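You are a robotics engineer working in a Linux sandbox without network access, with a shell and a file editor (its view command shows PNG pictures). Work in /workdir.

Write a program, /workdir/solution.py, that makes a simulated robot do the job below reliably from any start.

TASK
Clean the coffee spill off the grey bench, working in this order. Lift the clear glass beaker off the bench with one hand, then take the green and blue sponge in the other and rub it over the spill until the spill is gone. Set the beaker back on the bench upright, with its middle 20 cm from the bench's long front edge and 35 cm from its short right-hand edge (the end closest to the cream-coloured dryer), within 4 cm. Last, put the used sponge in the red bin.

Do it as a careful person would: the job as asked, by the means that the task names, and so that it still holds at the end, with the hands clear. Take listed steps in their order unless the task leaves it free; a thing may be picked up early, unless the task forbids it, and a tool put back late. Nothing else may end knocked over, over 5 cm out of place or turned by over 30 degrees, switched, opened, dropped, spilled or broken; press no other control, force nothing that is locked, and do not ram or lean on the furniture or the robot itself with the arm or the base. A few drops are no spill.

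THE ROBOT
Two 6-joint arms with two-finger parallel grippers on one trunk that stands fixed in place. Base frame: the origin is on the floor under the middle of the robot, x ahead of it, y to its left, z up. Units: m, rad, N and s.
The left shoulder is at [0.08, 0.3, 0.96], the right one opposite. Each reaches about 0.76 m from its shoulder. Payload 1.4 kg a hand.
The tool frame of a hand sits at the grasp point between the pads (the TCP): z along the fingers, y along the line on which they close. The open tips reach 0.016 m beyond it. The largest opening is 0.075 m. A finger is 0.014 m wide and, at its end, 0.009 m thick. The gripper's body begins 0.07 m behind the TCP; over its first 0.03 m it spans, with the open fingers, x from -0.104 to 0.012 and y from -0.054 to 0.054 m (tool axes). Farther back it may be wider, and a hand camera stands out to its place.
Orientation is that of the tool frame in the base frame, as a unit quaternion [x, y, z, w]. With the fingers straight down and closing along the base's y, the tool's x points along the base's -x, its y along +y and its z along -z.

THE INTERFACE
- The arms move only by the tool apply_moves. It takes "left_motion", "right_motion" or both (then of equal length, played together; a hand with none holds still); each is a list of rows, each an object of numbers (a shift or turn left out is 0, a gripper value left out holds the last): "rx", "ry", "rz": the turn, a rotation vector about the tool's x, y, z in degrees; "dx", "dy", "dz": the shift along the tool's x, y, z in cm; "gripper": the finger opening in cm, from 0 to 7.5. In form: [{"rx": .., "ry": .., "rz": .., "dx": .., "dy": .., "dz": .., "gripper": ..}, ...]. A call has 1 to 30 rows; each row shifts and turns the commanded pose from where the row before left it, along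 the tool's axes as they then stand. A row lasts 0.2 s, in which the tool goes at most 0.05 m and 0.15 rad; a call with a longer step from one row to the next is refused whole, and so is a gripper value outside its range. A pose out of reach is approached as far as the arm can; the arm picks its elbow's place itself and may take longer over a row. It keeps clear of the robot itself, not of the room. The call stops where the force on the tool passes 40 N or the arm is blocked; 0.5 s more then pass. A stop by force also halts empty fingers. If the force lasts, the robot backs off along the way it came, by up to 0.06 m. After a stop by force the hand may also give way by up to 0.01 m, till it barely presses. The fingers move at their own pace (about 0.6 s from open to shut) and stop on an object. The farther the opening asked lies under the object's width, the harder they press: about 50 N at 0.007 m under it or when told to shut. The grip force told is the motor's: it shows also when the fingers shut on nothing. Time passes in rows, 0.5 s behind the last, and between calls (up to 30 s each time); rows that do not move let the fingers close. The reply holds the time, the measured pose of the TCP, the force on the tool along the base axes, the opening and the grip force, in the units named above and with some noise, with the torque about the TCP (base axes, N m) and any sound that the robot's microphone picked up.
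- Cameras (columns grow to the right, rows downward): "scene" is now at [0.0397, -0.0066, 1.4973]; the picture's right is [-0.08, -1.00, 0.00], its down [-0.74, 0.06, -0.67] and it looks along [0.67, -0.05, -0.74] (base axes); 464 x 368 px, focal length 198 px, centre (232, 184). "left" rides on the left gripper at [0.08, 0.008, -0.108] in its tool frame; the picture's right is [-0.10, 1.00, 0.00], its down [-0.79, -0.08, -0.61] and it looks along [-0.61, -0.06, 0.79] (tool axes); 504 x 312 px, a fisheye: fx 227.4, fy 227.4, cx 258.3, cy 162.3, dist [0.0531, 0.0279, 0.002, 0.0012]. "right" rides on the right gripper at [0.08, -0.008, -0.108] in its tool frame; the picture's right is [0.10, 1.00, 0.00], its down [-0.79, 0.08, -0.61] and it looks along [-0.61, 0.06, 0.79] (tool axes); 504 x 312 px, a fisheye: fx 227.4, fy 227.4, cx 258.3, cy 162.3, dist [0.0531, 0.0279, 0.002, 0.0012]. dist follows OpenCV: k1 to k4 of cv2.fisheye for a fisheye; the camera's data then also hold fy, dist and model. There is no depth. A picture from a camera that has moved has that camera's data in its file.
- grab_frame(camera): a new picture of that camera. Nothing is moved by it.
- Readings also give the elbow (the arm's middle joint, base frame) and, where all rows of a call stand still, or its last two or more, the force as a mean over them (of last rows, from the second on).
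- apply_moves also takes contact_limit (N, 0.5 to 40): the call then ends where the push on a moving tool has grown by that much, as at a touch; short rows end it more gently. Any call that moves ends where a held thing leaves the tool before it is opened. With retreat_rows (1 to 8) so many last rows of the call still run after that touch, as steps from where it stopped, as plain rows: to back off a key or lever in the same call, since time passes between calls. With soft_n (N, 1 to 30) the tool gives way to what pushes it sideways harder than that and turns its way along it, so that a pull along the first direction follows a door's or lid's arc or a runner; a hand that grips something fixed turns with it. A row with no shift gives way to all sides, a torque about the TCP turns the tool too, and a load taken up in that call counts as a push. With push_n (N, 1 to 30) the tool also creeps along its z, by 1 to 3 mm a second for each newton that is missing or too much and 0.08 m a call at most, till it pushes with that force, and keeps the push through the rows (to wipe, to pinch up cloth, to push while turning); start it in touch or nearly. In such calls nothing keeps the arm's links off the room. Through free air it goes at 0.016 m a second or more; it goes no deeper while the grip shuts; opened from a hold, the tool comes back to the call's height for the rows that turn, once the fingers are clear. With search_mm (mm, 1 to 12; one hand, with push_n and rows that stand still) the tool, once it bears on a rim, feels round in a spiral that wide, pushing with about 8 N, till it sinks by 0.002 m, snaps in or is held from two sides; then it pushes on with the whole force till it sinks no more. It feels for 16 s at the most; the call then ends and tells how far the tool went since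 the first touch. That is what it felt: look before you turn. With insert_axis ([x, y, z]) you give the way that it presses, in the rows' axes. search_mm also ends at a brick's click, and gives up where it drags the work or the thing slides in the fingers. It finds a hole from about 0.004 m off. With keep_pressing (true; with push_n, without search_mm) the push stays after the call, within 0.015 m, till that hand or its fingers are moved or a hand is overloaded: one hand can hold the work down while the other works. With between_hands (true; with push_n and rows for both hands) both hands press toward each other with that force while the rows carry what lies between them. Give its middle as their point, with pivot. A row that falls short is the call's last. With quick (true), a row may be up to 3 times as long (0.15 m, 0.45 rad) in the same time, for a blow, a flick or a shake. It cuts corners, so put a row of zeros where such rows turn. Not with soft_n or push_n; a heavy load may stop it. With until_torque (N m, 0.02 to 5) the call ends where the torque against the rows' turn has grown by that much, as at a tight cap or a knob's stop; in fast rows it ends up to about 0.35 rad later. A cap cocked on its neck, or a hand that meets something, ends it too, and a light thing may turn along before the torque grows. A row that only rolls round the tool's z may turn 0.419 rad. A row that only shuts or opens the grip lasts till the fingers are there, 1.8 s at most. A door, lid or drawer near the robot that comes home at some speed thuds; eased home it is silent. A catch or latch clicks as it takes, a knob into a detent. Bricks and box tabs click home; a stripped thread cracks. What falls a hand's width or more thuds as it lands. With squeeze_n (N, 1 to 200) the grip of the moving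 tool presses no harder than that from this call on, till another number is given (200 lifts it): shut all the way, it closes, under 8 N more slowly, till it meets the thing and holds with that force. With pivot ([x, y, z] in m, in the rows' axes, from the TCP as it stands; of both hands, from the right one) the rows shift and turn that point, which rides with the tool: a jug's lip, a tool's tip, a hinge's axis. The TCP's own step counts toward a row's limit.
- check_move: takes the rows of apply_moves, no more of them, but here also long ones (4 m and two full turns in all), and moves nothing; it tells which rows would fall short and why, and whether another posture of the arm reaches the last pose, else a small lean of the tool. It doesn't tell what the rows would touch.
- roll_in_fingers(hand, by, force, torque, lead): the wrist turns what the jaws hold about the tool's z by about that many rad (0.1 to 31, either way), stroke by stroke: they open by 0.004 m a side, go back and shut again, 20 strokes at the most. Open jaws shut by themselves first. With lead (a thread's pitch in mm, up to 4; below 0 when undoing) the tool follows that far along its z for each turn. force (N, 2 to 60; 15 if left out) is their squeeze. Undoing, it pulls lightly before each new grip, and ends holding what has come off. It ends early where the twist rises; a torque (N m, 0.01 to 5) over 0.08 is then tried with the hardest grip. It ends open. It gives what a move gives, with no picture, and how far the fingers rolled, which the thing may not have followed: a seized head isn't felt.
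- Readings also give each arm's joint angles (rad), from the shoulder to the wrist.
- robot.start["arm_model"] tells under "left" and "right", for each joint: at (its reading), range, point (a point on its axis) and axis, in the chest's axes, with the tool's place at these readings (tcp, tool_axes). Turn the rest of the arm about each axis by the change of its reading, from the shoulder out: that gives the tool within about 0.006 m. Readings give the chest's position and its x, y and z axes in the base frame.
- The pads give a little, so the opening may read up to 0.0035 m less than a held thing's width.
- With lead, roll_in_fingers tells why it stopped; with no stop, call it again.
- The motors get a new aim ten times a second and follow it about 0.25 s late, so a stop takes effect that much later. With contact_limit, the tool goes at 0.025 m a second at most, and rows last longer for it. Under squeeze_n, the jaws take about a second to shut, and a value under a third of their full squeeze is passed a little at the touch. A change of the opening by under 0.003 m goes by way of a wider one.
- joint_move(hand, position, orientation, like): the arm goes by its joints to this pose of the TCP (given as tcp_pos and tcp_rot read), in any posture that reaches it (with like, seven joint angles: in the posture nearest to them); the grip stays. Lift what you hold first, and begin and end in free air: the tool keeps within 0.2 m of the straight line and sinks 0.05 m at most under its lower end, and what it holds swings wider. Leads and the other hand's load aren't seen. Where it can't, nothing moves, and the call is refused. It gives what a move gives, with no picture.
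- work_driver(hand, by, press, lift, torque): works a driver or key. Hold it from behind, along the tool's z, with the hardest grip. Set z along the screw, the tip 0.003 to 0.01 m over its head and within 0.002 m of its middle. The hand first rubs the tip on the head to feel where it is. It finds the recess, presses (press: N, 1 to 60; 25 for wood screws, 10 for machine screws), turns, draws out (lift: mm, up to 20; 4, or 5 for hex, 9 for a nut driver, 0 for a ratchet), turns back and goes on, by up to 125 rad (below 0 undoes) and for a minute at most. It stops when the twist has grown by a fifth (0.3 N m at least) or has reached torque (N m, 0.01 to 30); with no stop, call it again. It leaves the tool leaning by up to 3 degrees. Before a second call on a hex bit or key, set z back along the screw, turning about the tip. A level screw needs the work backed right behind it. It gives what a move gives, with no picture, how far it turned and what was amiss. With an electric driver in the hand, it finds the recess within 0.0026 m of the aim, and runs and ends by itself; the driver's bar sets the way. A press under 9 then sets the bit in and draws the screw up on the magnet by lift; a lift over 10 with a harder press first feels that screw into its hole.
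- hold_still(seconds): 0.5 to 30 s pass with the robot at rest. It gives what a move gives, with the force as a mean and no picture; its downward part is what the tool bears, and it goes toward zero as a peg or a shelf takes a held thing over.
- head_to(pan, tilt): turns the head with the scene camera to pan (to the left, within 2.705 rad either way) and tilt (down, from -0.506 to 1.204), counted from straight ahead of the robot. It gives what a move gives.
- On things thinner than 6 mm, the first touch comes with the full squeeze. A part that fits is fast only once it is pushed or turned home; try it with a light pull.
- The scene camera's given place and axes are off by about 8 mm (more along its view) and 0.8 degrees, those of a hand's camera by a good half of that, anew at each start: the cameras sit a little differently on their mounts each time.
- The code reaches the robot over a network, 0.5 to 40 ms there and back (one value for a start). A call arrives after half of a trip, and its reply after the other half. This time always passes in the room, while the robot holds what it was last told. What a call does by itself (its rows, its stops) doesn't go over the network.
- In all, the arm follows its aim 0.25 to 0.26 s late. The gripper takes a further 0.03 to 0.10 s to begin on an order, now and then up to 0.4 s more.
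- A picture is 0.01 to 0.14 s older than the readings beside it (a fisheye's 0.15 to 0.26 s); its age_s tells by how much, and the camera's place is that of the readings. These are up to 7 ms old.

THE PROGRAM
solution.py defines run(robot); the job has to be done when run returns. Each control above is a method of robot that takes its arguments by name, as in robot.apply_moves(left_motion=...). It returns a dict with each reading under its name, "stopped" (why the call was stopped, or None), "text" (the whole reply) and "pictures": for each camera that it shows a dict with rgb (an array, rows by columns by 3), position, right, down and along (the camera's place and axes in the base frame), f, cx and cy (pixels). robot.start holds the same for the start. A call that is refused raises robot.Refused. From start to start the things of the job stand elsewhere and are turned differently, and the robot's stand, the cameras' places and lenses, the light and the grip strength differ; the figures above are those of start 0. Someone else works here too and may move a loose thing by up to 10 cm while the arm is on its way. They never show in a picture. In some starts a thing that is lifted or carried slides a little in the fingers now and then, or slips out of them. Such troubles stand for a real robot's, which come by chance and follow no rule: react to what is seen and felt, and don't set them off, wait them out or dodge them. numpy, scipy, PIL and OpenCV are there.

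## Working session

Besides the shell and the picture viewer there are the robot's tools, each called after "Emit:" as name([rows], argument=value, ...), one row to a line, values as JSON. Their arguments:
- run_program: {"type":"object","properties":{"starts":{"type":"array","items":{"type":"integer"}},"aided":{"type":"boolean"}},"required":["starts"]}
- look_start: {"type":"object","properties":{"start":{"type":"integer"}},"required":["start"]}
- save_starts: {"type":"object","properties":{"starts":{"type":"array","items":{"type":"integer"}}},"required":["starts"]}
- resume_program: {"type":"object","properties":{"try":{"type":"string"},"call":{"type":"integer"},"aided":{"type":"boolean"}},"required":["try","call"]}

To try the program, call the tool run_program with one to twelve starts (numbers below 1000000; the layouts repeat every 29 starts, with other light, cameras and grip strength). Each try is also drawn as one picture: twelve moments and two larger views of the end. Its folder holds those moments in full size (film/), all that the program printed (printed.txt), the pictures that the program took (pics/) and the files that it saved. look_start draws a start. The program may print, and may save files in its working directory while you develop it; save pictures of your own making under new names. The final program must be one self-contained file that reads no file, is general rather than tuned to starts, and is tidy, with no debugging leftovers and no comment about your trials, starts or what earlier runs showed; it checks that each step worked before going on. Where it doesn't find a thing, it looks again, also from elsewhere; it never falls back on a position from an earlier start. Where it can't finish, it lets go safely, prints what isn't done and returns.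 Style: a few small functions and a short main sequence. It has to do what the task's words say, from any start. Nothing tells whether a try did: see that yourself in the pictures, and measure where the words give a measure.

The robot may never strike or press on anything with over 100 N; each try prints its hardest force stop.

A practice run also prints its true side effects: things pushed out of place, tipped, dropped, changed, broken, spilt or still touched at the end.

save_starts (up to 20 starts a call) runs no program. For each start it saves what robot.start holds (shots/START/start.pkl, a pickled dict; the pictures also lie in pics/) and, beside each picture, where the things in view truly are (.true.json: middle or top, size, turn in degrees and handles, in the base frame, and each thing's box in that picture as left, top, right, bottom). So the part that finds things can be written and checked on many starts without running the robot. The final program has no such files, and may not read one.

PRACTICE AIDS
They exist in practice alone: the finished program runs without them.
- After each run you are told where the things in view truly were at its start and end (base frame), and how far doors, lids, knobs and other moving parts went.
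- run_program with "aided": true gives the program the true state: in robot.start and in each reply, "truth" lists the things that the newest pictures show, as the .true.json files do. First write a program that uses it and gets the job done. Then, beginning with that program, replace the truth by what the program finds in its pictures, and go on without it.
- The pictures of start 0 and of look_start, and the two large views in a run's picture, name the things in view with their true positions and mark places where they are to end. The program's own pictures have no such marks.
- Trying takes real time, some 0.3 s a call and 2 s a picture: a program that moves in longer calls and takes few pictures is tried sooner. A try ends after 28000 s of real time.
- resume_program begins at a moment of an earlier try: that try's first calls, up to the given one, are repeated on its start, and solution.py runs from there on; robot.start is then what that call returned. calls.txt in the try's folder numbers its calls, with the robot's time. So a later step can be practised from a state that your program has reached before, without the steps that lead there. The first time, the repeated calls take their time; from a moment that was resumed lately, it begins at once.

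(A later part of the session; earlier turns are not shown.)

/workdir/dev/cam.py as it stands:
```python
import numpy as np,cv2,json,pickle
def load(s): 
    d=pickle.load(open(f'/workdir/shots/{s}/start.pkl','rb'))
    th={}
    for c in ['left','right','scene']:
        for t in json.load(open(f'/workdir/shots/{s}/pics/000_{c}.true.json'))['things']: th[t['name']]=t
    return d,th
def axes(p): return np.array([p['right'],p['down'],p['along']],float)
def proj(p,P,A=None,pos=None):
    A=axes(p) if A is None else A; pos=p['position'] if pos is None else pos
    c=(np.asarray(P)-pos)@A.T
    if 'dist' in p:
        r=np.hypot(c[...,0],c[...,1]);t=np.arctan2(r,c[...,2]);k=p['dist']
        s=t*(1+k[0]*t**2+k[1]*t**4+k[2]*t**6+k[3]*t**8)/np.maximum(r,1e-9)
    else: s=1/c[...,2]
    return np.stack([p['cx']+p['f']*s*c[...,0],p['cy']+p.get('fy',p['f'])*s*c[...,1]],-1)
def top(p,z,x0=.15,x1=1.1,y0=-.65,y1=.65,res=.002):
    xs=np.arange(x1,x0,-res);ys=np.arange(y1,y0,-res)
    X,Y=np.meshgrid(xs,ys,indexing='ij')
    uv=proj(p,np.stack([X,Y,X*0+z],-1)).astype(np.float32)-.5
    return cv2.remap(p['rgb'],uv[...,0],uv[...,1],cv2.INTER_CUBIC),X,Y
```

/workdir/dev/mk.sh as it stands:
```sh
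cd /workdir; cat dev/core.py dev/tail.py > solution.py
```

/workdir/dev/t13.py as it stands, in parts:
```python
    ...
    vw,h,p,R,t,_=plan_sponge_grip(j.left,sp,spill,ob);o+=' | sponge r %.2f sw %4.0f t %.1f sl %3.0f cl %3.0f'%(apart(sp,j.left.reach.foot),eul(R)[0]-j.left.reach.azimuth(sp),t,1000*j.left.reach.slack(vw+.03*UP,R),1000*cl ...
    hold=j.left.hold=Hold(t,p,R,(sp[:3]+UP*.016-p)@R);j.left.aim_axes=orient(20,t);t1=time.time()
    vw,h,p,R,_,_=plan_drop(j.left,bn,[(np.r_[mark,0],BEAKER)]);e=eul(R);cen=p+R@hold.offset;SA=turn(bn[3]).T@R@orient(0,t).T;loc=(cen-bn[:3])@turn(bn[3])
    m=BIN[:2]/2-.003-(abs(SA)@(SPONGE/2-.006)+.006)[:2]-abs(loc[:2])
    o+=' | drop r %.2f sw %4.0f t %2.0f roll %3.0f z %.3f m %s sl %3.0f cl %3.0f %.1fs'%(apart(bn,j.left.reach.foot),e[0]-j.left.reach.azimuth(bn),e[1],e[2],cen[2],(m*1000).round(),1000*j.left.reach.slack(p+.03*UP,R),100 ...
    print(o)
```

```bash
cd /workdir && sed -i 's/(sp\[:3\]+UP\*.016-p)@R);/(sp[:3]+UP*.016-p)@R,.8);/; s/j.left.reach.slack(p+.03\*UP,R),1000\*clearance(p\[None\],R\[None\],ob)\[0\],time/j.left.reach.slack(h,R),1000*clearance(p[None],R[None],ob)[0],time/' dev/t13.py && python3 dev/t13.py && sh dev/mk.sh
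```

```text
 0 [ 0.58 -0.1 ] pinch r 0.36 sw  -10 t 30.0 side  1 sl 138 cl  63 | sponge r 0.39 sw   41 t 34.5 sl 137 cl  12 | drop r 0.65 sw    0 t 45 roll   0 z 0.870 m [20. 15.] sl  29 cl  13 0.5s
 1 [ 0.38 -0.05] pinch r 0.22 sw  -10 t 25.0 side  1 sl 106 cl  63 | sponge r 0.26 sw   96 t 30.0 sl  15 cl  11 | drop r 0.46 sw   60 t 30 roll  -8 z 0.870 m [21. 16.] sl  85 cl  12 0.6s
 2 [ 0.5  -0.03] pinch r 0.35 sw  -10 t 25.0 side  1 sl 122 cl  63 | sponge r 0.37 sw  -11 t 30.0 sl 152 cl  11 | drop r 0.58 sw   22 t 25 roll -68 z 0.880 m [18. 15.] sl  27 cl  12 0.7s
 3 [ 0.58 -0.01] pinch r 0.42 sw  -10 t 37.5 side  1 sl 163 cl  64 | sponge r 0.40 sw  -44 t 30.0 sl 119 cl  11 | drop r 0.59 sw   -0 t 35 roll   0 z 0.870 m [21. 16.] sl  36 cl  14 0.5s
 4 [ 0.58 -0.19] pinch r 0.49 sw  -10 t 25.0 side  1 sl  52 cl  63 | sponge r 0.42 sw  -69 t 45.0 sl  76 cl  13 | drop r 0.68 sw    0 t 50 roll  -0 z 0.870 m [20. 15.] sl  30 cl  14 0.5s
 5 [ 0.54 -0.15] pinch r 0.36 sw  -10 t 25.0 side  1 sl 121 cl  63 | sponge r 0.48 sw  -21 t 33.0 sl 117 cl  11 | drop r 0.65 sw  -38 t 55 roll  37 z 0.890 m [18. 15.] sl  41 cl  11 0.6s
 6 [ 0.43 -0.11] pinch r 0.30 sw  -10 t 25.0 side  1 sl 121 cl  63 | sponge r 0.35 sw   50 t 30.0 sl 112 cl  11 | drop r 0.62 sw    0 t 45 roll  -0 z 0.870 m [21. 17.] sl  46 cl  13 0.6s
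 7 [ 0.54 -0.15] pinch r 0.38 sw  -10 t 25.0 side  1 sl 119 cl  63 | sponge r 0.38 sw   97 t 34.5 sl  13 cl  12 | drop r 0.66 sw  -38 t 60 roll  38 z 0.895 m [17. 15.] sl  43 cl  14 0.6s
 8 [ 0.52 -0.05] pinch r 0.38 sw  -10 t 25.0 side  1 sl 120 cl  63 | sponge r 0.39 sw    8 t 30.0 sl 152 cl  11 | drop r 0.64 sw  -30 t 45 roll  60 z 0.895 m [21. 16.] sl  36 cl  15 0.7s
 9 [ 0.46 -0.01] pinch r 0.55 sw  -10 t 27.5 side  1 sl   7 cl  61 | sponge r 0.37 sw   64 t 30.0 sl  89 cl  11 | drop r 0.62 sw  -45 t 55 roll  30 z 0.890 m [18. 15.] sl  41 cl  15 0.5s
10 [ 0.58 -0.09] pinch r 0.36 sw  -10 t 30.0 side  1 sl 138 cl  63 | sponge r 0.51 sw   47 t 33.0 sl  56 cl  11 | drop r 0.69 sw    7 t 60 roll  -0 z 0.875 m [21. 15.] sl  40 cl  14 0.7s
11 [ 0.55 -0.11] pinch r 0.35 sw  -10 t 25.0 side  1 sl 122 cl  63 | sponge r 0.49 sw    2 t 31.5 sl 116 cl  11 | drop r 0.73 sw   30 t 70 roll -67 z 0.905 m [19. 20.] sl  33 cl  14 0.7s
12 [ 0.58 -0.12] pinch r 0.35 sw  -10 t 30.0 side  1 sl 138 cl  63 | sponge r 0.48 sw  -53 t 36.0 sl  87 cl  12 | drop r 0.71 sw  -22 t 65 roll  53 z 0.900 m [18. 17.] sl  48 cl  13 0.6s
13 [0.49 0.01] pinch r 0.41 sw  -10 t 25.0 side  1 sl 115 cl  63 | sponge r 0.35 sw   18 t 30.0 sl 148 cl  11 | drop r 0.63 sw   45 t 60 roll  -7 z 0.880 m [21. 16.] sl  34 cl  16 0.6s
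14 [ 0.47 -0.03] pinch r 0.40 sw  -10 t 25.0 side  1 sl 118 cl  63 | sponge r 0.42 sw    6 t 30.0 sl 149 cl  11 | drop r 0.58 sw   52 t 45 roll -30 z 0.885 m [20. 15.] sl  40 cl  13 0.6s
44 [ 0.47 -0.04] pinch r 0.32 sw  -10 t 25.0 side  1 sl 122 cl  63 | sponge r 0.34 sw   33 t 30.0 sl 136 cl  11 | drop r 0.57 sw  -45 t 40 roll   0 z 0.870 m [20. 15.] sl  36 cl  13 0.5s
16 [ 0.59 -0.2 ] pinch r 0.37 sw  -10 t 25.0 side  1 sl 120 cl  63 | sponge r 0.43 sw   28 t 45.0 sl 162 cl  13 | drop r 0.59 sw    8 t 35 roll   0 z 0.860 m [20. 16.] sl  50 cl  12 0.5s
17 [0.57 0.01] pinch r 0.49 sw  -10 t 37.5 side  1 sl 107 cl  64 | sponge r 0.38 sw  -46 t 30.0 sl 118 cl  11 | drop r 0.74 sw   23 t 75 roll -68 z 0.905 m [18. 20.] sl  41 cl  13 0.6s
18 [ 0.59 -0.09] pinch r 0.50 sw  -10 t 32.5 side  1 sl  79 cl  63 | sponge r 0.45 sw  -51 t 36.0 sl 113 cl  12 | drop r 0.66 sw   15 t 50 roll   0 z 0.870 m [20. 16.] sl  29 cl  11 0.5s
19 [ 0.57 -0.1 ] pinch r 0.58 sw  -30 t 35.0 side -1 sl  29 cl  31 | sponge r 0.37 sw   11 t 34.5 sl 169 cl  12 | drop r 0.62 sw  -45 t 50 roll  45 z 0.890 m [21. 15.] sl  43 cl  12 0.6s
20 [ 0.58 -0.09] pinch r 0.42 sw  -10 t 30.0 side  1 sl 134 cl  63 | sponge r 0.39 sw   51 t 34.5 sl 117 cl  12 | drop r 0.62 sw  -38 t 45 roll  60 z 0.890 m [20. 15.] sl  47 cl  12 0.5s
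21 [ 0.44 -0.04] pinch r 0.31 sw  -10 t 25.0 side  1 sl 122 cl  63 | sponge r 0.30 sw  -47 t 30.0 sl 115 cl  11 | drop r 0.60 sw  -30 t 35 roll  53 z 0.885 m [20. 14.] sl  37 cl  12 0.5s
22 [ 0.53 -0.14] pinch r 0.35 sw  -10 t 25.0 side  1 sl 122 cl  63 | sponge r 0.50 sw  -58 t 31.5 sl  48 cl  11 | drop r 0.63 sw   23 t 40 roll -60 z 0.890 m [20. 15.] sl  33 cl  14 0.5s
23 [ 0.47 -0.1 ] pinch r 0.43 sw    0 t 25.0 side  1 sl 114 cl  41 | sponge r 0.33 sw  -68 t 30.0 sl  83 cl  11 | drop r 0.50 sw  -60 t 30 roll  -7 z 0.870 m [22. 16.] sl  38 cl  12 0.6s
24 [0.54 0.06] pinch r 0.35 sw  -10 t 37.5 side  1 sl 164 cl  64 | sponge r 0.35 sw   41 t 30.0 sl 126 cl  11 | drop r 0.56 sw  -30 t 30 roll   0 z 0.870 m [21. 15.] sl  33 cl  15 0.7s
25 [ 0.59 -0.  ] pinch r 0.37 sw  -10 t 40.0 side  1 sl 174 cl  64 | sponge r 0.37 sw  -56 t 30.0 sl 102 cl  11 | drop r 0.54 sw   -0 t 30 roll   7 z 0.870 m [21. 15.] sl  65 cl  12 0.6s
26 [ 0.53 -0.04] pinch r 0.34 sw  -10 t 27.5 side  1 sl 130 cl  63 | sponge r 0.43 sw    9 t 30.0 sl 147 cl  11 | drop r 0.69 sw  -30 t 65 roll   8 z 0.880 m [21. 16.] sl  33 cl  15 0.5s
27 [ 0.42 -0.06] pinch r 0.35 sw  -10 t 25.0 side  1 sl 122 cl  63 | sponge r 0.38 sw   86 t 30.0 sl  46 cl  11 | drop r 0.53 sw  -15 t 30 roll   8 z 0.870 m [22. 16.] sl  65 cl  12 0.5s
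28 [0.43 0.01] pinch r 0.33 sw  -10 t 25.0 side  1 sl 122 cl  63 | sponge r 0.43 sw   38 t 30.0 sl 122 cl  11 | drop r 0.45 sw  -15 t 30 roll   0 z 0.870 m [21. 15.] sl 145 cl  15 0.7s
```

Emit:
run_program(starts=[17,11,7,1,19,2], aided=true)

```text
start 17: the program ran to its end; ended at 241 s after 117 calls; force stops 0; side effects: none; picture: runs/014_start17/film.png
truly, at the start (base frame, m): lab beaker middle [0.542, -0.227, 0.847], turned -64.0 degrees; sponge middle [0.438, 0.287, 0.816]; reject bin middle [0.795, 0.255, 0.825], turned 167.0 degrees; antistatic brush middle [0.649, -0.1, 0.817], turned -20.0 degrees; alcohol spray bottle middle [0.75, -0.27, 0.912], turned 110.0 degrees; alcohol spray bottle trigger middle [0.76, -0.299, 0.98], turned to -0.0 degrees (shut 0.0, open 20.0)
truly, at the end (base frame, m): lab beaker middle [0.575, 0.007, 0.847], turned -86.0 degrees; sponge middle [0.785, 0.251, 0.836]; check bench top top [0.8, 0.875, 0.8], turned -90.0 degrees; reject bin middle [0.795, 0.255, 0.825], turned 167.0 degrees
truly, parts that move: alcohol spray bottle trigger turns from 0 (shut) to 20 (open) degrees: -0 at the start, -0 to -0 on the way, -0 at the end; dryer drawer slides from 0 (shut) to 160 (open) mm: 0 at the start, 0 to 0 on the way, 0 at the end; dryer heat switch turns from 0 (shut) to 90 (open) degrees: 0 at the start, 0 to 0 on the way, 0 at the end; dryer power switch turns from 0 (shut) to 90 (open) degrees: 0 at the start, 0 to 0 on the way, 0 at the end; press ram slides from 0 (shut) to 31 (open) mm: -0 at the start, -0 to -0 on the way, -0 at the end; press lever turns from 0 (shut) to 65 (open) degrees: -0 at the start, -0 to -0 on the way, -0 at the end; dryer start button slides from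 0 (shut) to 4 (open) mm: -0 at the start, -0 to -0 on the way, -0 at the end
h>views grab_frame {'camera': 'scene'}
        TRUE lab beaker [0.575, 0.007, 0.847] -86.0 0
        TRUE sponge [0.527, 0.449, 0.898] None None ('held', array([ 20.,  -4., -26.]), 'read-true', array([-5., 10., 16.]))
       find_beaker [0.576 0.014 0.8   0.   ]
105 bin_sponge>search>views grab_frame {'camera': 'scene'}
       find_bin [ 0.8016  0.2685  0.8    79.0946]
       find_bin [ 0.8016  0.2685  0.8    79.0946]
       find_bottle [ 0.7734 -0.2368  0.8     0.    ]
       plan_drop [0.7862 0.2485 0.9084] az 20 tilt 70.0 roll -68 slack 0.034
106 t223.1 bin_sponge>close_in>go l n19 tcp [0.7495 0.2024 0.9433] err [-2.  2.  5.] w 0.0499 g 4.3 F [-7.4, 1.7, -0.9] 
108 bin_sponge>close_in>look grab_frame {'camera': 'left'}
        TRUE sponge [0.778, 0.22, 0.916] None None ('held', array([ 28.,  18., -27.]), 'read-true', array([-15.,  -5.,  23.]))
       find_lean [ 2.7  3.4 -0.6]
       find_bin [ 0.7905  0.2518  0.8222 77.606 ]
       plan_drop [0.7777 0.2389 0.908 ] az 19 tilt 65.0 roll -75 slack 0.036
109 t227.3 bin_sponge>close_in>go l n7 tcp [0.7769 0.2353 0.9358] err [-1. -4.  6.] w 0.0499 g 3.5 F [-11.9, 0.9, 0.0] 
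110 t228.6 close_in>settle>go l n4 tcp [0.7775 0.2384 0.9345] err [-1. -4. 10.] w 0.0499 g 3.9 F [-1.2, 0.1, 0.9] 
112 bin_sponge>close_in>look grab_frame {'camera': 'left'}
        TRUE sponge [0.802, 0.255, 0.905] None None ('held', array([ 24.,  16., -29.]), 'read-true', array([-12.,  -3.,  24.]))
       find_lean [ 2.5  3.9 -1.1]
       find_bin [ 0.7897  0.2521  0.8304 76.8121]
113 t231.7 bin_sponge>settle>go l n6 tcp [0.7775 0.2398 0.9174] err [-0. -3. 11.] w 0.0499 g 4.3 F [0.6, -1.2, 2.8] 
114 t233.1 bin_sponge>release>set_jaws l n3 tcp [0.7771 0.24   0.9156] err [-1. -3.  9.] w 0.0745 g 0.0 F [-7.7, 1.2, 1.2] 
115 t235.0 persist>bin_sponge>go l n7 tcp [0.7774 0.2404 0.9415] err [ -1.  -2. -15.] w 0.0745 g 0.1 F [-0.8, 0.0, -2.5] 
116 t240.6 bin_sponge>park>go l n25 tcp [0.2012 0.5785 0.9791] err [ 1. -1. -1.] w 0.0745 g 0.0 F [0.6, -1.5, -0.6] 
117 bin_sponge>search>views grab_frame {'camera': 'scene'}
        TRUE sponge [0.785, 0.251, 0.836] None None
       find_bin [ 0.8007  0.2686  0.8    78.7438]
       find_filled_bin [ 0.8007  0.2686  0.8    78.7438]
       find_bin [ 0.8007  0.2686  0.8    78.7438]
       find_bottle [ 0.7734 -0.2367  0.8     0.    ]
shift [-0.002 -0.007  0.     0.   ] mounts [array([ 0.005 , -0.0005, -0.0063]), array([ 0.0032, -0.0013, -0.0076])] lean [ 2.1197  4.0634 -1.1459] [-1.6162 -1.1795  2.8648]

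start 11: the program ran to its end; ended at 348 s after 155 calls; force stops 0; side effects: none; picture: runs/014_start11/film.png
truly, at the start (base frame, m): lab beaker middle [0.409, -0.286, 0.847], turned -83.0 degrees; sponge middle [0.456, 0.018, 0.816]; reject bin middle [0.782, 0.219, 0.825], turned -13.0 degrees; pass bin middle [0.74, 0.515, 0.825], turned -90.0 degrees
truly, at the end (base frame, m): lab beaker middle [0.409, -0.28, 0.847], turned -88.0 degrees; sponge middle [0.462, 0.018, 0.816]; reject bin middle [0.782, 0.219, 0.825], turned -13.0 degrees
truly, parts that move: alcohol spray bottle trigger turns from 0 (shut) to 20 (open) degrees: -0 at the start, -0 to -0 on the way, -0 at the end; dryer drawer slides from 0 (shut) to 160 (open) mm: 0 at the start, 0 to 0 on the way, 0 at the end; dryer power switch turns from 0 (shut) to 90 (open) degrees: 0 at the start, 0 to 0 on the way, 0 at the end; dryer heat switch turns from 0 (shut) to 90 (open) degrees: 0 at the start, 0 to 0 on the way, 0 at the end; press lever turns from 0 (shut) to 65 (open) degrees: -0 at the start, -0 to -0 on the way, -0 at the end
] w 0.0463 g 5.1 F [5.3, -0.3, 1.7] 
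139 t308.3 wipe>rub>go l n8 tcp [ 0.575  -0.0205  0.8595] err [-1.  3. -7.] w 0.0460 g 3.6 F [5.7, -3.9, -2.0] 
140 t312.3 wipe>look_for_stains>go l n15 tcp [ 0.5401 -0.0014  0.8931] err [ 1.  1. -2.] w 0.0460 g 4.4 F [-7.2, 5.5, -3.6] stopped in row 15 (left hand): the arm was blocked; the commanded pose is now the measured one
wipe: stopped in row 15 (left hand): the arm was blocked; the commanded pose is now the measured one
141 t315.1 persist>let_go>go l n11 tcp [0.4435 0.0446 0.8738] err [ 5. -1. -2.] w 0.0460 g 4.7 F [-5.0, 2.9, -3.1] 
142 t317.0 let_go>put_down>go l n7 tcp [0.4464 0.0412 0.8484] err [ 8. -4. 13.] w 0.0460 g 4.3 F [1.8, 0.4, 1.2] 
143 t318.5 let_go>put_down>go l n5 tcp [0.4361 0.0475 0.8375] err [ 5. -2.  2.] w 0.0460 g 3.8 F [3.9, -3.1, -0.4] 
144 t321.0 let_go>put_down>go l n10 tcp [0.4409 0.0429 0.8176] err [10. -6. 14.] w 0.0460 g 4.3 F [-0.7, 0.3, 2.5] 
145 t322.4 put_down>release>set_jaws l n3 tcp [0.4406 0.0434 0.8159] err [ 9. -6. 12.] w 0.0750 g 0.0 F [-0.3, 0.6, 2.2] 
146 t325.1 let_go>put_down>go l n11 tcp [0.4355 0.0474 0.8926] err [ 4. -2. -1.] w 0.0750 g 0.0 F [-0.4, 0.8, -2.4] 
147 t327.0 park>rise>go l n7 tcp [0.4356 0.0462 0.9498] err [ 4. -3. -0.] w 0.0750 g 0.1 F [-1.4, 1.0, -2.4] 
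148 t331.9 let_go>park>go l n22 tcp [0.2049 0.5749 0.9769] err [ 5. -5. -3.] w 0.0750 g 0.2 F [-2.2, -3.3, -2.8] 
149 t334.5 persist>let_go>go r n10 tcp [ 0.4    -0.2482  0.943 ] err [-3.  1. -5.] w 0.0117 g 22.3 F [3.7, 0.2, -1.2] 
150 t336.4 let_go>put_down>go r n7 tcp [ 0.3991 -0.248   0.9086] err [-4.  1.  1.] w 0.0117 g 22.4 F [0.5, 0.0, 1.9] 
151 t337.7 let_go>put_down>go r n4 tcp [ 0.3996 -0.249   0.9046] err [-7.  1. -3.] w 0.0117 g 22.3 F [-3.2, -1.4, -0.9] 
152 t340.2 let_go>put_down>go r n10 tcp [ 0.4075 -0.2477  0.8873] err [ 1.  2. 11.] w 0.0117 g 22.0 F [-1.9, 0.8, 6.3] 
153 t341.8 put_down>release>set_jaws r n3 tcp [ 0.4052 -0.248   0.8792] err [-2.  2.  3.] w 0.0399 g 0.1 F [-0.1, -0.3, 1.7] 
154 t344.5 let_go>put_down>go r n11 tcp [ 0.4039 -0.2493  0.9587] err [-3.  1. -7.] w 0.0399 g 0.1 F [-0.4, -0.4, -2.9] 
155 t348.2 let_go>park>go r n16 tcp [ 0.1973 -0.5773  0.9804] err [-3.  3.  0.] w 0.0747 g 0.2 F [0.1, -0.8, 0.0] 
Not done: wiping up the spill; setting the beaker on its mark; putting the sponge in the red bin
shift [0.012 0.008 0.    0.   ] mounts [array([-0.0033, -0.0033,  0.0048]), array([-0.0002,  0.0031,  0.0072])] lean [-1.4541 -5.3143 -1.4324] [ 1.7659  2.2682 -2.5783]

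start 7: the program ran to its end; ended at 189 s after 89 calls; force stops 0; side effects: none; picture: runs/014_start7/film.png
truly, at the start (base frame, m): lab beaker middle [0.443, -0.274, 0.847], turned -7.0 degrees; sponge middle [0.42, 0.192, 0.816]; reject bin middle [0.711, 0.174, 0.825], turned 10.0 degrees; pass bin middle [0.69, 0.465, 0.825], turned -90.0 degrees; alcohol spray bottle middle [0.7, -0.42, 0.912], turned 110.0 degrees; antistatic brush middle [0.628, -0.25, 0.817], turned -20.0 degrees; press ram middle [0.685, 0.631, 0.968], slid to -0.0 (shut 0.0, open 0.031)
truly, at the end (base frame, m): lab beaker middle [0.533, -0.15, 0.847], turned -1.0 degrees; sponge middle [0.722, 0.177, 0.82]; check bench top top [0.75, 0.725, 0.8], turned -90.0 degrees; reject bin middle [0.711, 0.174, 0.825], turned 10.0 degrees
truly, parts that move: press ram slides from 0 (shut) to 31 (open) mm: -0 at the start, -0 to -0 on the way, -0 at the end; press lever turns from 0 (shut) to 65 (open) degrees: -0 at the start, -0 to -0 on the way, -0 at the end; alcohol spray bottle trigger turns from 0 (shut) to 20 (open) degrees: -0 at the start, -0 to -0 on the way, -0 at the end; dryer drawer slides from 0 (shut) to 160 (open) mm: 0 at the start, 0 to 0 on the way, 0 at the end; dryer heat switch turns from 0 (shut) to 90 (open) degrees: 0 at the start, 0 to 0 on the way, 0 at the end; dryer power switch turns from 0 (shut) to 90 (open) degrees: 0 at the start, 0 to 0 on the way, 0 at the end; parts scale tare button slides from 0 (shut) to 2 (open) mm: -0 at the start, -0 to -0 on the way, -0 at the end
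>search>views grab_frame {'camera': 'scene'}
        TRUE lab beaker [0.533, -0.15, 0.847] -1.0 0
        TRUE sponge [0.474, 0.459, 0.894] None None ('held', array([ 24.,   5., -18.]), 'read-true', array([-3.,  1.,  9.]))
       find_beaker [ 0.54 -0.15  0.8   0.  ]
 77 bin_sponge>search>views grab_frame {'camera': 'scene'}
       find_bin [ 0.7289  0.1766  0.8    99.8736]
       find_bin [ 0.7289  0.1766  0.8    99.8736]
       find_bottle [ 0.7151 -0.4091  0.8     0.    ]
       plan_drop [0.7164 0.2035 0.8957] az -48 tilt 65.0 roll 38 slack 0.044
 78 t169.7 bin_sponge>close_in>go l n23 tcp [0.694  0.2631 0.9325] err [-2.  4.  1.] w 0.0501 g 3.8 F [-6.8, -1.1, -0.9] 
 80 bin_sponge>close_in>look grab_frame {'camera': 'left'}
        TRUE sponge [0.709, 0.235, 0.923] None None ('held', array([ 15., -28.,  -9.]), 'read-true', array([-6.,  5.,  9.]))
       find_lean [0.3 2.6 2.3]
       find_bin [  0.7108   0.1717   0.8043 101.2638]
       plan_drop [0.7023 0.1917 0.9006] az -34 tilt 45.0 roll 60 slack 0.035
 81 t174.7 bin_sponge>close_in>go l n11 tcp [0.7004 0.1946 0.9226] err [-2.  3.  4.] w 0.0501 g 4.3 F [-5.4, 1.1, -0.2] 
 83 bin_sponge>close_in>look grab_frame {'camera': 'left'}
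        TRUE sponge [0.713, 0.172, 0.903] None None ('held', array([ 13., -23., -19.]), 'read-true', array([-4.,  2.,  8.]))
       find_lean [0.9 1.4 2.3]
       find_bin [  0.7131   0.1712   0.803  100.6768]
 84 t178.2 bin_sponge>settle>go l n7 tcp [0.7064 0.1911 0.9029] err [-0.  3.  8.] w 0.0501 g 4.0 F [-0.9, 0.3, 1.2] 
 85 t179.5 bin_sponge>release>set_jaws l n3 tcp [0.7059 0.1906 0.8998] err [-1.  2.  5.] w 0.0749 g 0.0 F [-4.9, 1.1, 0.4] 
 86 t181.5 persist>bin_sponge>go l n7 tcp [0.7054 0.1898 0.9443] err [-1.  1. -1.] w 0.0749 g 0.0 F [-5.3, 0.4, -1.5] 
 87 t188.0 bin_sponge>park>go l n30 tcp [0.2046 0.5745 0.981 ] err [ 5. -5.  1.] w 0.0749 g 0.1 F [-2.8, -4.4, -3.2] 
 88 t189.0 bin_sponge>park>go l n2 tcp [0.2005 0.5789 0.9818] err [ 1. -1.  2.] w 0.0749 g 0.0 F [-1.1, -2.9, -1.3] 
 89 bin_sponge>search>views grab_frame {'camera': 'scene'}
        TRUE sponge [0.722, 0.177, 0.82] None None
       find_bin [ 0.7288  0.1764  0.8    99.5319]
       find_filled_bin [ 0.7288  0.1764  0.8    99.5319]
       find_bin [ 0.7288  0.1764  0.8    99.5319]
       find_bottle [ 0.7151 -0.4091  0.8     0.    ]
shift [-0.004  0.004  0.     0.   ] mounts [array([-0.0008, -0.0001, -0.0006]), array([-0.0022, -0.0018,  0.001 ])] lean [0.6337 1.512  2.2918] [ 0.721   1.4643 -3.1513]

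start 1: the program ran to its end; ended at 164 s after 117 calls; force stops 0; side effects: none; picture: runs/014_start1/film.png
truly, at the start (base frame, m): lab beaker middle [0.236, -0.171, 0.847], turned 53.0 degrees; sponge middle [0.3, 0.201, 0.816]; reject bin middle [0.518, 0.249, 0.825], turned -31.0 degrees; antistatic brush middle [0.446, -0.15, 0.817], turned -20.0 degrees; alcohol spray bottle middle [0.55, -0.32, 0.912], turned 110.0 degrees; alcohol spray bottle trigger middle [0.56, -0.349, 0.98], turned to -0.0 degrees (shut 0.0, open 20.0); pass bin middle [0.54, 0.565, 0.825], turned -90.0 degrees; dryer power switch middle [0.73, 0.145, 0.956], turned to 0.0 degrees (shut 0.0, open 90.0); dryer drawer middle [0.715, 0.06, 0.849], slid to 0.0 (shut 0.0, open 0.16); dryer heat switch middle [0.73, 0.06, 0.956], turned to 0.0 degrees (shut 0.0, open 90.0)
truly, at the end (base frame, m): lab beaker middle [0.236, -0.171, 0.847], turned 53.0 degrees; sponge middle [0.3, 0.201, 0.816]; check bench top top [0.6, 0.825, 0.8], turned -90.0 degrees; reject bin middle [0.518, 0.249, 0.825], turned -31.0 degrees; press ram middle [0.535, 0.731, 0.968], slid to -0.0 (shut 0.0, open 0.031); press lever middle [0.548, 0.69, 1.078], turned to -0.0 degrees (shut 0.0, open 65.0); pass bin middle [0.54, 0.565, 0.825], turned -90.0 degrees; alcohol spray bottle trigger middle [0.56, -0.349, 0.98], turned to -0.0 degrees (shut 0.0, open 20.0); alcohol spray bottle middle [0.55, -0.32, 0.912], turned 110.0 degrees
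truly, parts that move: alcohol spray bottle trigger turns from 0 (shut) to 20 (open) degrees: -0 at the start, -0 to -0 on the way, -0 at the end; dryer power switch turns from 0 (shut) to 90 (open) degrees: 0 at the start, 0 to 0 on the way, 0 at the end; dryer drawer slides from 0 (shut) to 160 (open) mm: 0 at the start, 0 to 0 on the way, 0 at the end; dryer heat switch turns from 0 (shut) to 90 (open) degrees: 0 at the start, 0 to 0 on the way, 0 at the end; press ram slides from 0 (shut) to 31 (open) mm: -0 at the start, -0 to -0 on the way, -0 at the end; press lever turns from 0 (shut) to 65 (open) degrees: -0 at the start, -0 to -0 on the way, -0 at the end
ight hand out of reach, approached as far as the arm can: row 3 (row 3: the arm would meet the robot's body; short by 0.004 m and 0.0 rad)
107 t148.2 close_in>settle>go r n17 tcp [ 0.2133 -0.3212  0.9609] err [  9. -99.  17.] w 0.0398 g 0.1 F [1.5, -0.1, 1.4]  right hand out of reach, approached as far as the arm can: row 2 (row 2: the arm would meet the robot's body; short by 0.003 m and 0.0 rad)
108 t149.3 close_in>settle>go r n17 tcp [ 0.2133 -0.3212  0.9608] err [  9. -99.  17.] w 0.0398 g 0.1 F [0.3, -1.2, 0.8]  right hand out of reach, approached as far as the arm can: row 3 (row 3: the arm would meet the robot's body; short by 0.004 m and 0.0 rad)
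110 lift_beaker>close_in>look grab_frame {'camera': 'right'}
       find_lean [ 3.1  0.3 -3.4]
       find_beaker [ 0.232 -0.177  0.806  0.   ]
111 t152.5 take>settle>go r n28 tcp [ 0.2133 -0.3212  0.9608] err [   4. -171.   76.] w 0.0398 g 0.1 F [0.3, -1.2, 0.0]  right hand out of reach, approached as far as the arm can: row 4 (row 4: the arm would meet the robot's body; short by 0.004 m and 0.0 rad)
112 t153.7 take>settle>go r n23 tcp [ 0.2132 -0.3212  0.9608] err [   3. -136.   61.] w 0.0398 g 0.0 F [1.1, -0.5, 1.0]  right hand out of reach, approached as far as the arm can: row 3 (row 3: the arm would meet the robot's body; short by 0.003 m and 0.0 rad)
113 t154.8 take>settle>go r n18 tcp [ 0.2132 -0.3212  0.9608] err [   2. -102.   45.] w 0.0398 g 0.0 F [-0.3, -1.1, 0.8]  right hand out of reach, approached as far as the arm can: row 3 (row 3: the arm would meet the robot's body; short by 0.004 m and 0.0 rad)
114 t155.9 take>settle>go r n18 tcp [ 0.2135 -0.3204  0.961 ] err [   3. -102.   46.] w 0.0398 g 0.1 F [-0.7, -1.5, -0.1]  right hand out of reach, approached as far as the arm can: row 3 (row 3: the arm would meet the robot's body; short by 0.004 m and 0.0 rad)
115 t158.7 lift_beaker>take>set_jaws r n3 tcp [ 0.2135 -0.3203  0.961 ] err [0. 0. 0.] w 0.0000 g 0.0 F [-0.4, -0.2, 0.4] 
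wipe: the right fingers closed on nothing
116 t160.0 let_go>park>go l n4 tcp [0.1992 0.5795 0.9795] err [-1. -0. -0.] w 0.0751 g 0.0 F [0.5, 0.6, 0.0] 
117 t163.6 let_go>park>go r n15 tcp [ 0.1999 -0.5788  0.9806] err [-0.  1.  1.] w 0.0750 g 0.1 F [-1.5, 3.2, -1.7] 
Not done: wiping up the spill; setting the beaker on its mark; putting the sponge in the red bin
shift [-0.004 -0.001  0.     0.   ] mounts [array([ 0.0228, -0.0098, -0.0085]), array([-0.0049,  0.0035,  0.0035])] lean [0. 0. 0.] [ 3.0335  0.7378 -3.4377]

start 19: the program ran to its end; ended at 186 s after 88 calls; force stops 0; side effects: none; picture: runs/014_start19/film.png
truly, at the start (base frame, m): lab beaker middle [0.636, -0.272, 0.847], turned -70.0 degrees; sponge middle [0.421, 0.207, 0.816]; reject bin middle [0.677, 0.278, 0.825], turned -172.0 degrees; alcohol spray bottle middle [0.75, -0.37, 0.912], turned 110.0 degrees; antistatic brush middle [0.72, -0.159, 0.817], turned -20.0 degrees; alcohol spray bottle trigger middle [0.76, -0.399, 0.98], turned to -0.0 degrees (shut 0.0, open 20.0); pass bin middle [0.74, 0.515, 0.825], turned -90.0 degrees
truly, at the end (base frame, m): lab beaker middle [0.582, -0.093, 0.847], turned -56.0 degrees; sponge middle [0.678, 0.282, 0.82]; reject bin middle [0.677, 0.278, 0.825], turned -172.0 degrees
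truly, parts that move: alcohol spray bottle trigger turns from 0 (shut) to 20 (open) degrees: -0 at the start, -0 to -0 on the way, -0 at the end; dryer start button slides from 0 (shut) to 4 (open) mm: -0 at the start, -0 to -0 on the way, -0 at the end; dryer heat switch turns from 0 (shut) to 90 (open) degrees: 0 at the start, 0 to 0 on the way, 0 at the end; dryer drawer slides from 0 (shut) to 160 (open) mm: 0 at the start, 0 to 0 on the way, 0 at the end; dryer power switch turns from 0 (shut) to 90 (open) degrees: 0 at the start, 0 to 0 on the way, 0 at the end; press ram slides from 0 (shut) to 31 (open) mm: -0 at the start, -0 to -0 on the way, -0 at the end; press lever turns from 0 (shut) to 65 (open) degrees: -0 at the start, -0 to -0 on the way, -0 at the end; parts scale tare button slides from 0 (shut) to 2 (open) mm: -0 at the start, -0 to -0 on the way, -0 at the end
s grab_frame {'camera': 'scene'}
        TRUE lab beaker [0.582, -0.093, 0.847] -56.0 0
        TRUE sponge [0.517, 0.455, 0.899] None None ('held', array([ 20.,   3., -19.]), 'read-true', array([-1.,  5., 11.]))
       find_beaker [ 0.576 -0.096  0.8    0.   ]
 76 bin_sponge>search>views grab_frame {'camera': 'scene'}
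       find_bin [  0.6704   0.2742   0.8    100.8142]
       find_bin [  0.6704   0.2742   0.8    100.8142]
       find_bottle [ 0.7571 -0.3487  0.8     0.    ]
       plan_drop [0.6687 0.2986 0.8929] az -55 tilt 50.0 roll 30 slack 0.036
 77 t167.9 bin_sponge>close_in>go l n22 tcp [0.6479 0.361  0.9251] err [-3.  6. -0.] w 0.0530 g 4.1 F [-12.9, -5.2, -1.6] 
 79 bin_sponge>close_in>look grab_frame {'camera': 'left'}
        TRUE sponge [0.66, 0.336, 0.914] None None ('held', array([ 12., -25., -11.]), 'read-true', array([-4.,  5.,  8.]))
       find_lean [ 0.9  1.4 -2.3]
       find_bin [ 0.6753  0.2745  0.8032 97.9598]
       plan_drop [0.6676 0.2932 0.9016] az -40 tilt 40.0 roll 53 slack 0.040
 80 t172.4 bin_sponge>close_in>go l n9 tcp [0.6663 0.2965 0.9018] err [ -1.   3. -10.] w 0.0530 g 3.4 F [7.7, 1.9, 0.0] 
 81 t173.9 close_in>settle>go l n5 tcp [0.6662 0.2934 0.9066] err [ -3.   3. -15.] w 0.0530 g 4.2 F [0.0, 0.4, -2.5] 
 83 bin_sponge>close_in>look grab_frame {'camera': 'left'}
        TRUE sponge [0.676, 0.273, 0.887] None None ('held', array([ 10., -20., -20.]), 'read-true', array([-2.,  2., 11.]))
       find_lean [ 1.3  2.1 -2. ]
       find_bin [ 0.6765  0.2734  0.8046 98.2583]
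 84 t176.7 bin_sponge>release>set_jaws l n3 tcp [0.6669 0.2932 0.909 ] err [ -2.   3. -13.] w 0.0747 g 0.0 F [6.7, 1.5, 0.2] 
 85 t178.6 persist>bin_sponge>go l n7 tcp [0.6678 0.2922 0.976 ] err [-1.  2.  4.] w 0.0747 g 0.0 F [-11.2, -0.7, -3.4] 
 86 t185.1 bin_sponge>park>go l n30 tcp [0.2048 0.5768 0.981 ] err [ 5. -3.  1.] w 0.0747 g 0.0 F [0.6, -0.6, -0.6] 
 87 t186.1 bin_sponge>park>go l n2 tcp [0.2011 0.5789 0.9808] err [ 1. -1.  1.] w 0.0747 g 0.1 F [-0.4, -4.1, -2.6] 
 88 bin_sponge>search>views grab_frame {'camera': 'scene'}
        TRUE sponge [0.678, 0.282, 0.82] None None
       find_bin [ 0.6705  0.2737  0.8    98.7328]
       find_filled_bin [ 0.6705  0.2737  0.8    98.7328]
       find_bin [ 0.6705  0.2737  0.8    98.7328]
       find_bottle [ 0.7571 -0.3487  0.8     0.    ]
shift [0.006 0.004 0.    0.   ] mounts [array([-0.0061, -0.0006,  0.0079]), array([-0.0044,  0.0014,  0.0091])] lean [ 1.3131  2.1435 -2.0054] [0.9829 2.2481 2.8648]

start 2: the program ran to its end; ended at 179 s after 89 calls; force stops 0; side effects: none; picture: runs/014_start2/film.png
truly, at the start (base frame, m): lab beaker middle [0.411, -0.312, 0.847], turned 105.0 degrees; sponge middle [0.38, 0.11, 0.816]; reject bin middle [0.635, 0.295, 0.825], turned 170.0 degrees; pass bin middle [0.64, 0.565, 0.825], turned -90.0 degrees; alcohol spray bottle middle [0.65, -0.32, 0.912], turned 110.0 degrees; alcohol spray bottle trigger middle [0.66, -0.349, 0.98], turned to -0.0 degrees (shut 0.0, open 20.0); antistatic brush middle [0.536, -0.15, 0.817], turned -20.0 degrees
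truly, at the end (base frame, m): lab beaker middle [0.476, -0.052, 0.847], turned 120.0 degrees; sponge middle [0.648, 0.305, 0.82]; check bench top top [0.7, 0.825, 0.8], turned -90.0 degrees; reject bin middle [0.635, 0.295, 0.825], turned 169.0 degrees
truly, parts that move: alcohol spray bottle trigger turns from 0 (shut) to 20 (open) degrees: -0 at the start, -0 to -0 on the way, -0 at the end; dryer drawer slides from 0 (shut) to 160 (open) mm: 0 at the start, 0 to 0 on the way, 0 at the end; dryer heat switch turns from 0 (shut) to 90 (open) degrees: 0 at the start, 0 to 0 on the way, 0 at the end; dryer power switch turns from 0 (shut) to 90 (open) degrees: 0 at the start, 0 to 0 on the way, 0 at the end; parts scale tare button slides from 0 (shut) to 2 (open) mm: -0 at the start, -0 to -0 on the way, -0 at the end; press ram slides from 0 (shut) to 31 (open) mm: -0 at the start, -0 to -0 on the way, -0 at the end; press lever turns from 0 (shut) to 65 (open) degrees: -0 at the start, -0 to -0 on the way, -0 at the end
  2. -0.] w 0.0745 g 0.1 F [-0.7, 3.7, -2.1] 
 77 set_beaker>search>views grab_frame {'camera': 'scene'}
        TRUE lab beaker [0.476, -0.052, 0.847] 120.0 0
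        TRUE sponge [0.446, 0.454, 0.898] None None ('held', array([ 20.,   3., -20.]), 'read-true', array([-7.,  4., 11.]))
       find_beaker [ 0.496 -0.024  0.8    0.   ]
 78 bin_sponge>search>views grab_frame {'camera': 'scene'}
       find_bin [ 0.662   0.3269  0.8    80.1329]
       find_bin [ 0.662   0.3269  0.8    80.1329]
       find_bottle [ 0.6848 -0.2732  0.8     0.    ]
       plan_drop [0.6331 0.2861 0.8902] az 60 tilt 50.0 roll -22 slack 0.041
 79 t162.4 bin_sponge>close_in>go l n18 tcp [0.6156 0.2283 0.9295] err [-1. -1.  1.] w 0.0494 g 4.0 F [-7.1, 4.3, -0.8] 
 81 bin_sponge>close_in>look grab_frame {'camera': 'left'}
        TRUE sponge [0.627, 0.256, 0.916] None None ('held', array([ 11.,  28., -14.]), 'read-true', array([ -6., -12.,   8.]))
       find_lean [-1.   0.4  1.4]
       find_bin [ 0.6338  0.294   0.8033 79.0373]
       plan_drop [0.6287 0.2783 0.8886] az 59 tilt 50.0 roll -22 slack 0.037
 82 t166.6 bin_sponge>close_in>go l n7 tcp [0.6276 0.2758 0.9093] err [-1. -2. -3.] w 0.0494 g 3.9 F [4.4, -2.1, 0.6] 
 84 bin_sponge>close_in>look grab_frame {'camera': 'left'}
        TRUE sponge [0.639, 0.299, 0.895] None None ('held', array([ 11.,  23., -14.]), 'read-true', array([-6., -7.,  9.]))
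       find_lean [-1.   0.6  1.1]
       find_bin [ 0.6339  0.2978  0.8041 79.0405]
 85 t169.8 bin_sponge>settle>go l n6 tcp [0.6299 0.2819 0.892 ] err [ 0. -3. -0.] w 0.0494 g 3.9 F [9.3, -3.6, 0.0] 
 86 t171.9 bin_sponge>release>set_jaws l n3 tcp [0.6298 0.281  0.8914] err [-0. -3. -1.] w 0.0748 g 0.0 F [0.1, 0.4, 0.8] 
 87 t173.9 persist>bin_sponge>go l n7 tcp [0.6296 0.2825 0.94  ] err [-0. -2. -2.] w 0.0748 g 0.0 F [-4.6, 0.7, -1.4] 
 88 t178.5 bin_sponge>park>go l n20 tcp [0.1999 0.5776 0.9782] err [-0. -2. -2.] w 0.0748 g 0.2 F [-2.3, -6.0, -3.6] 
 89 bin_sponge>search>views grab_frame {'camera': 'scene'}
        TRUE sponge [0.648, 0.305, 0.82] None None
        TRUE reject bin [0.635, 0.295, 0.825] 169.0 0
       find_bin [ 0.6617  0.3267  0.8    80.2239]
       find_filled_bin [ 0.6617  0.3267  0.8    80.2239]
       find_bin [ 0.6617  0.3267  0.8    80.2239]
       find_bottle [ 0.6848 -0.2731  0.8     0.    ]
shift [-0.024 -0.025  0.     0.   ] mounts [array([ 0.0042, -0.0016, -0.0019]), array([-0.0079, -0.0022,  0.0017])] lean [-1.0075  0.5661  1.1459] [1.2014 1.3847 0.573 ]
```

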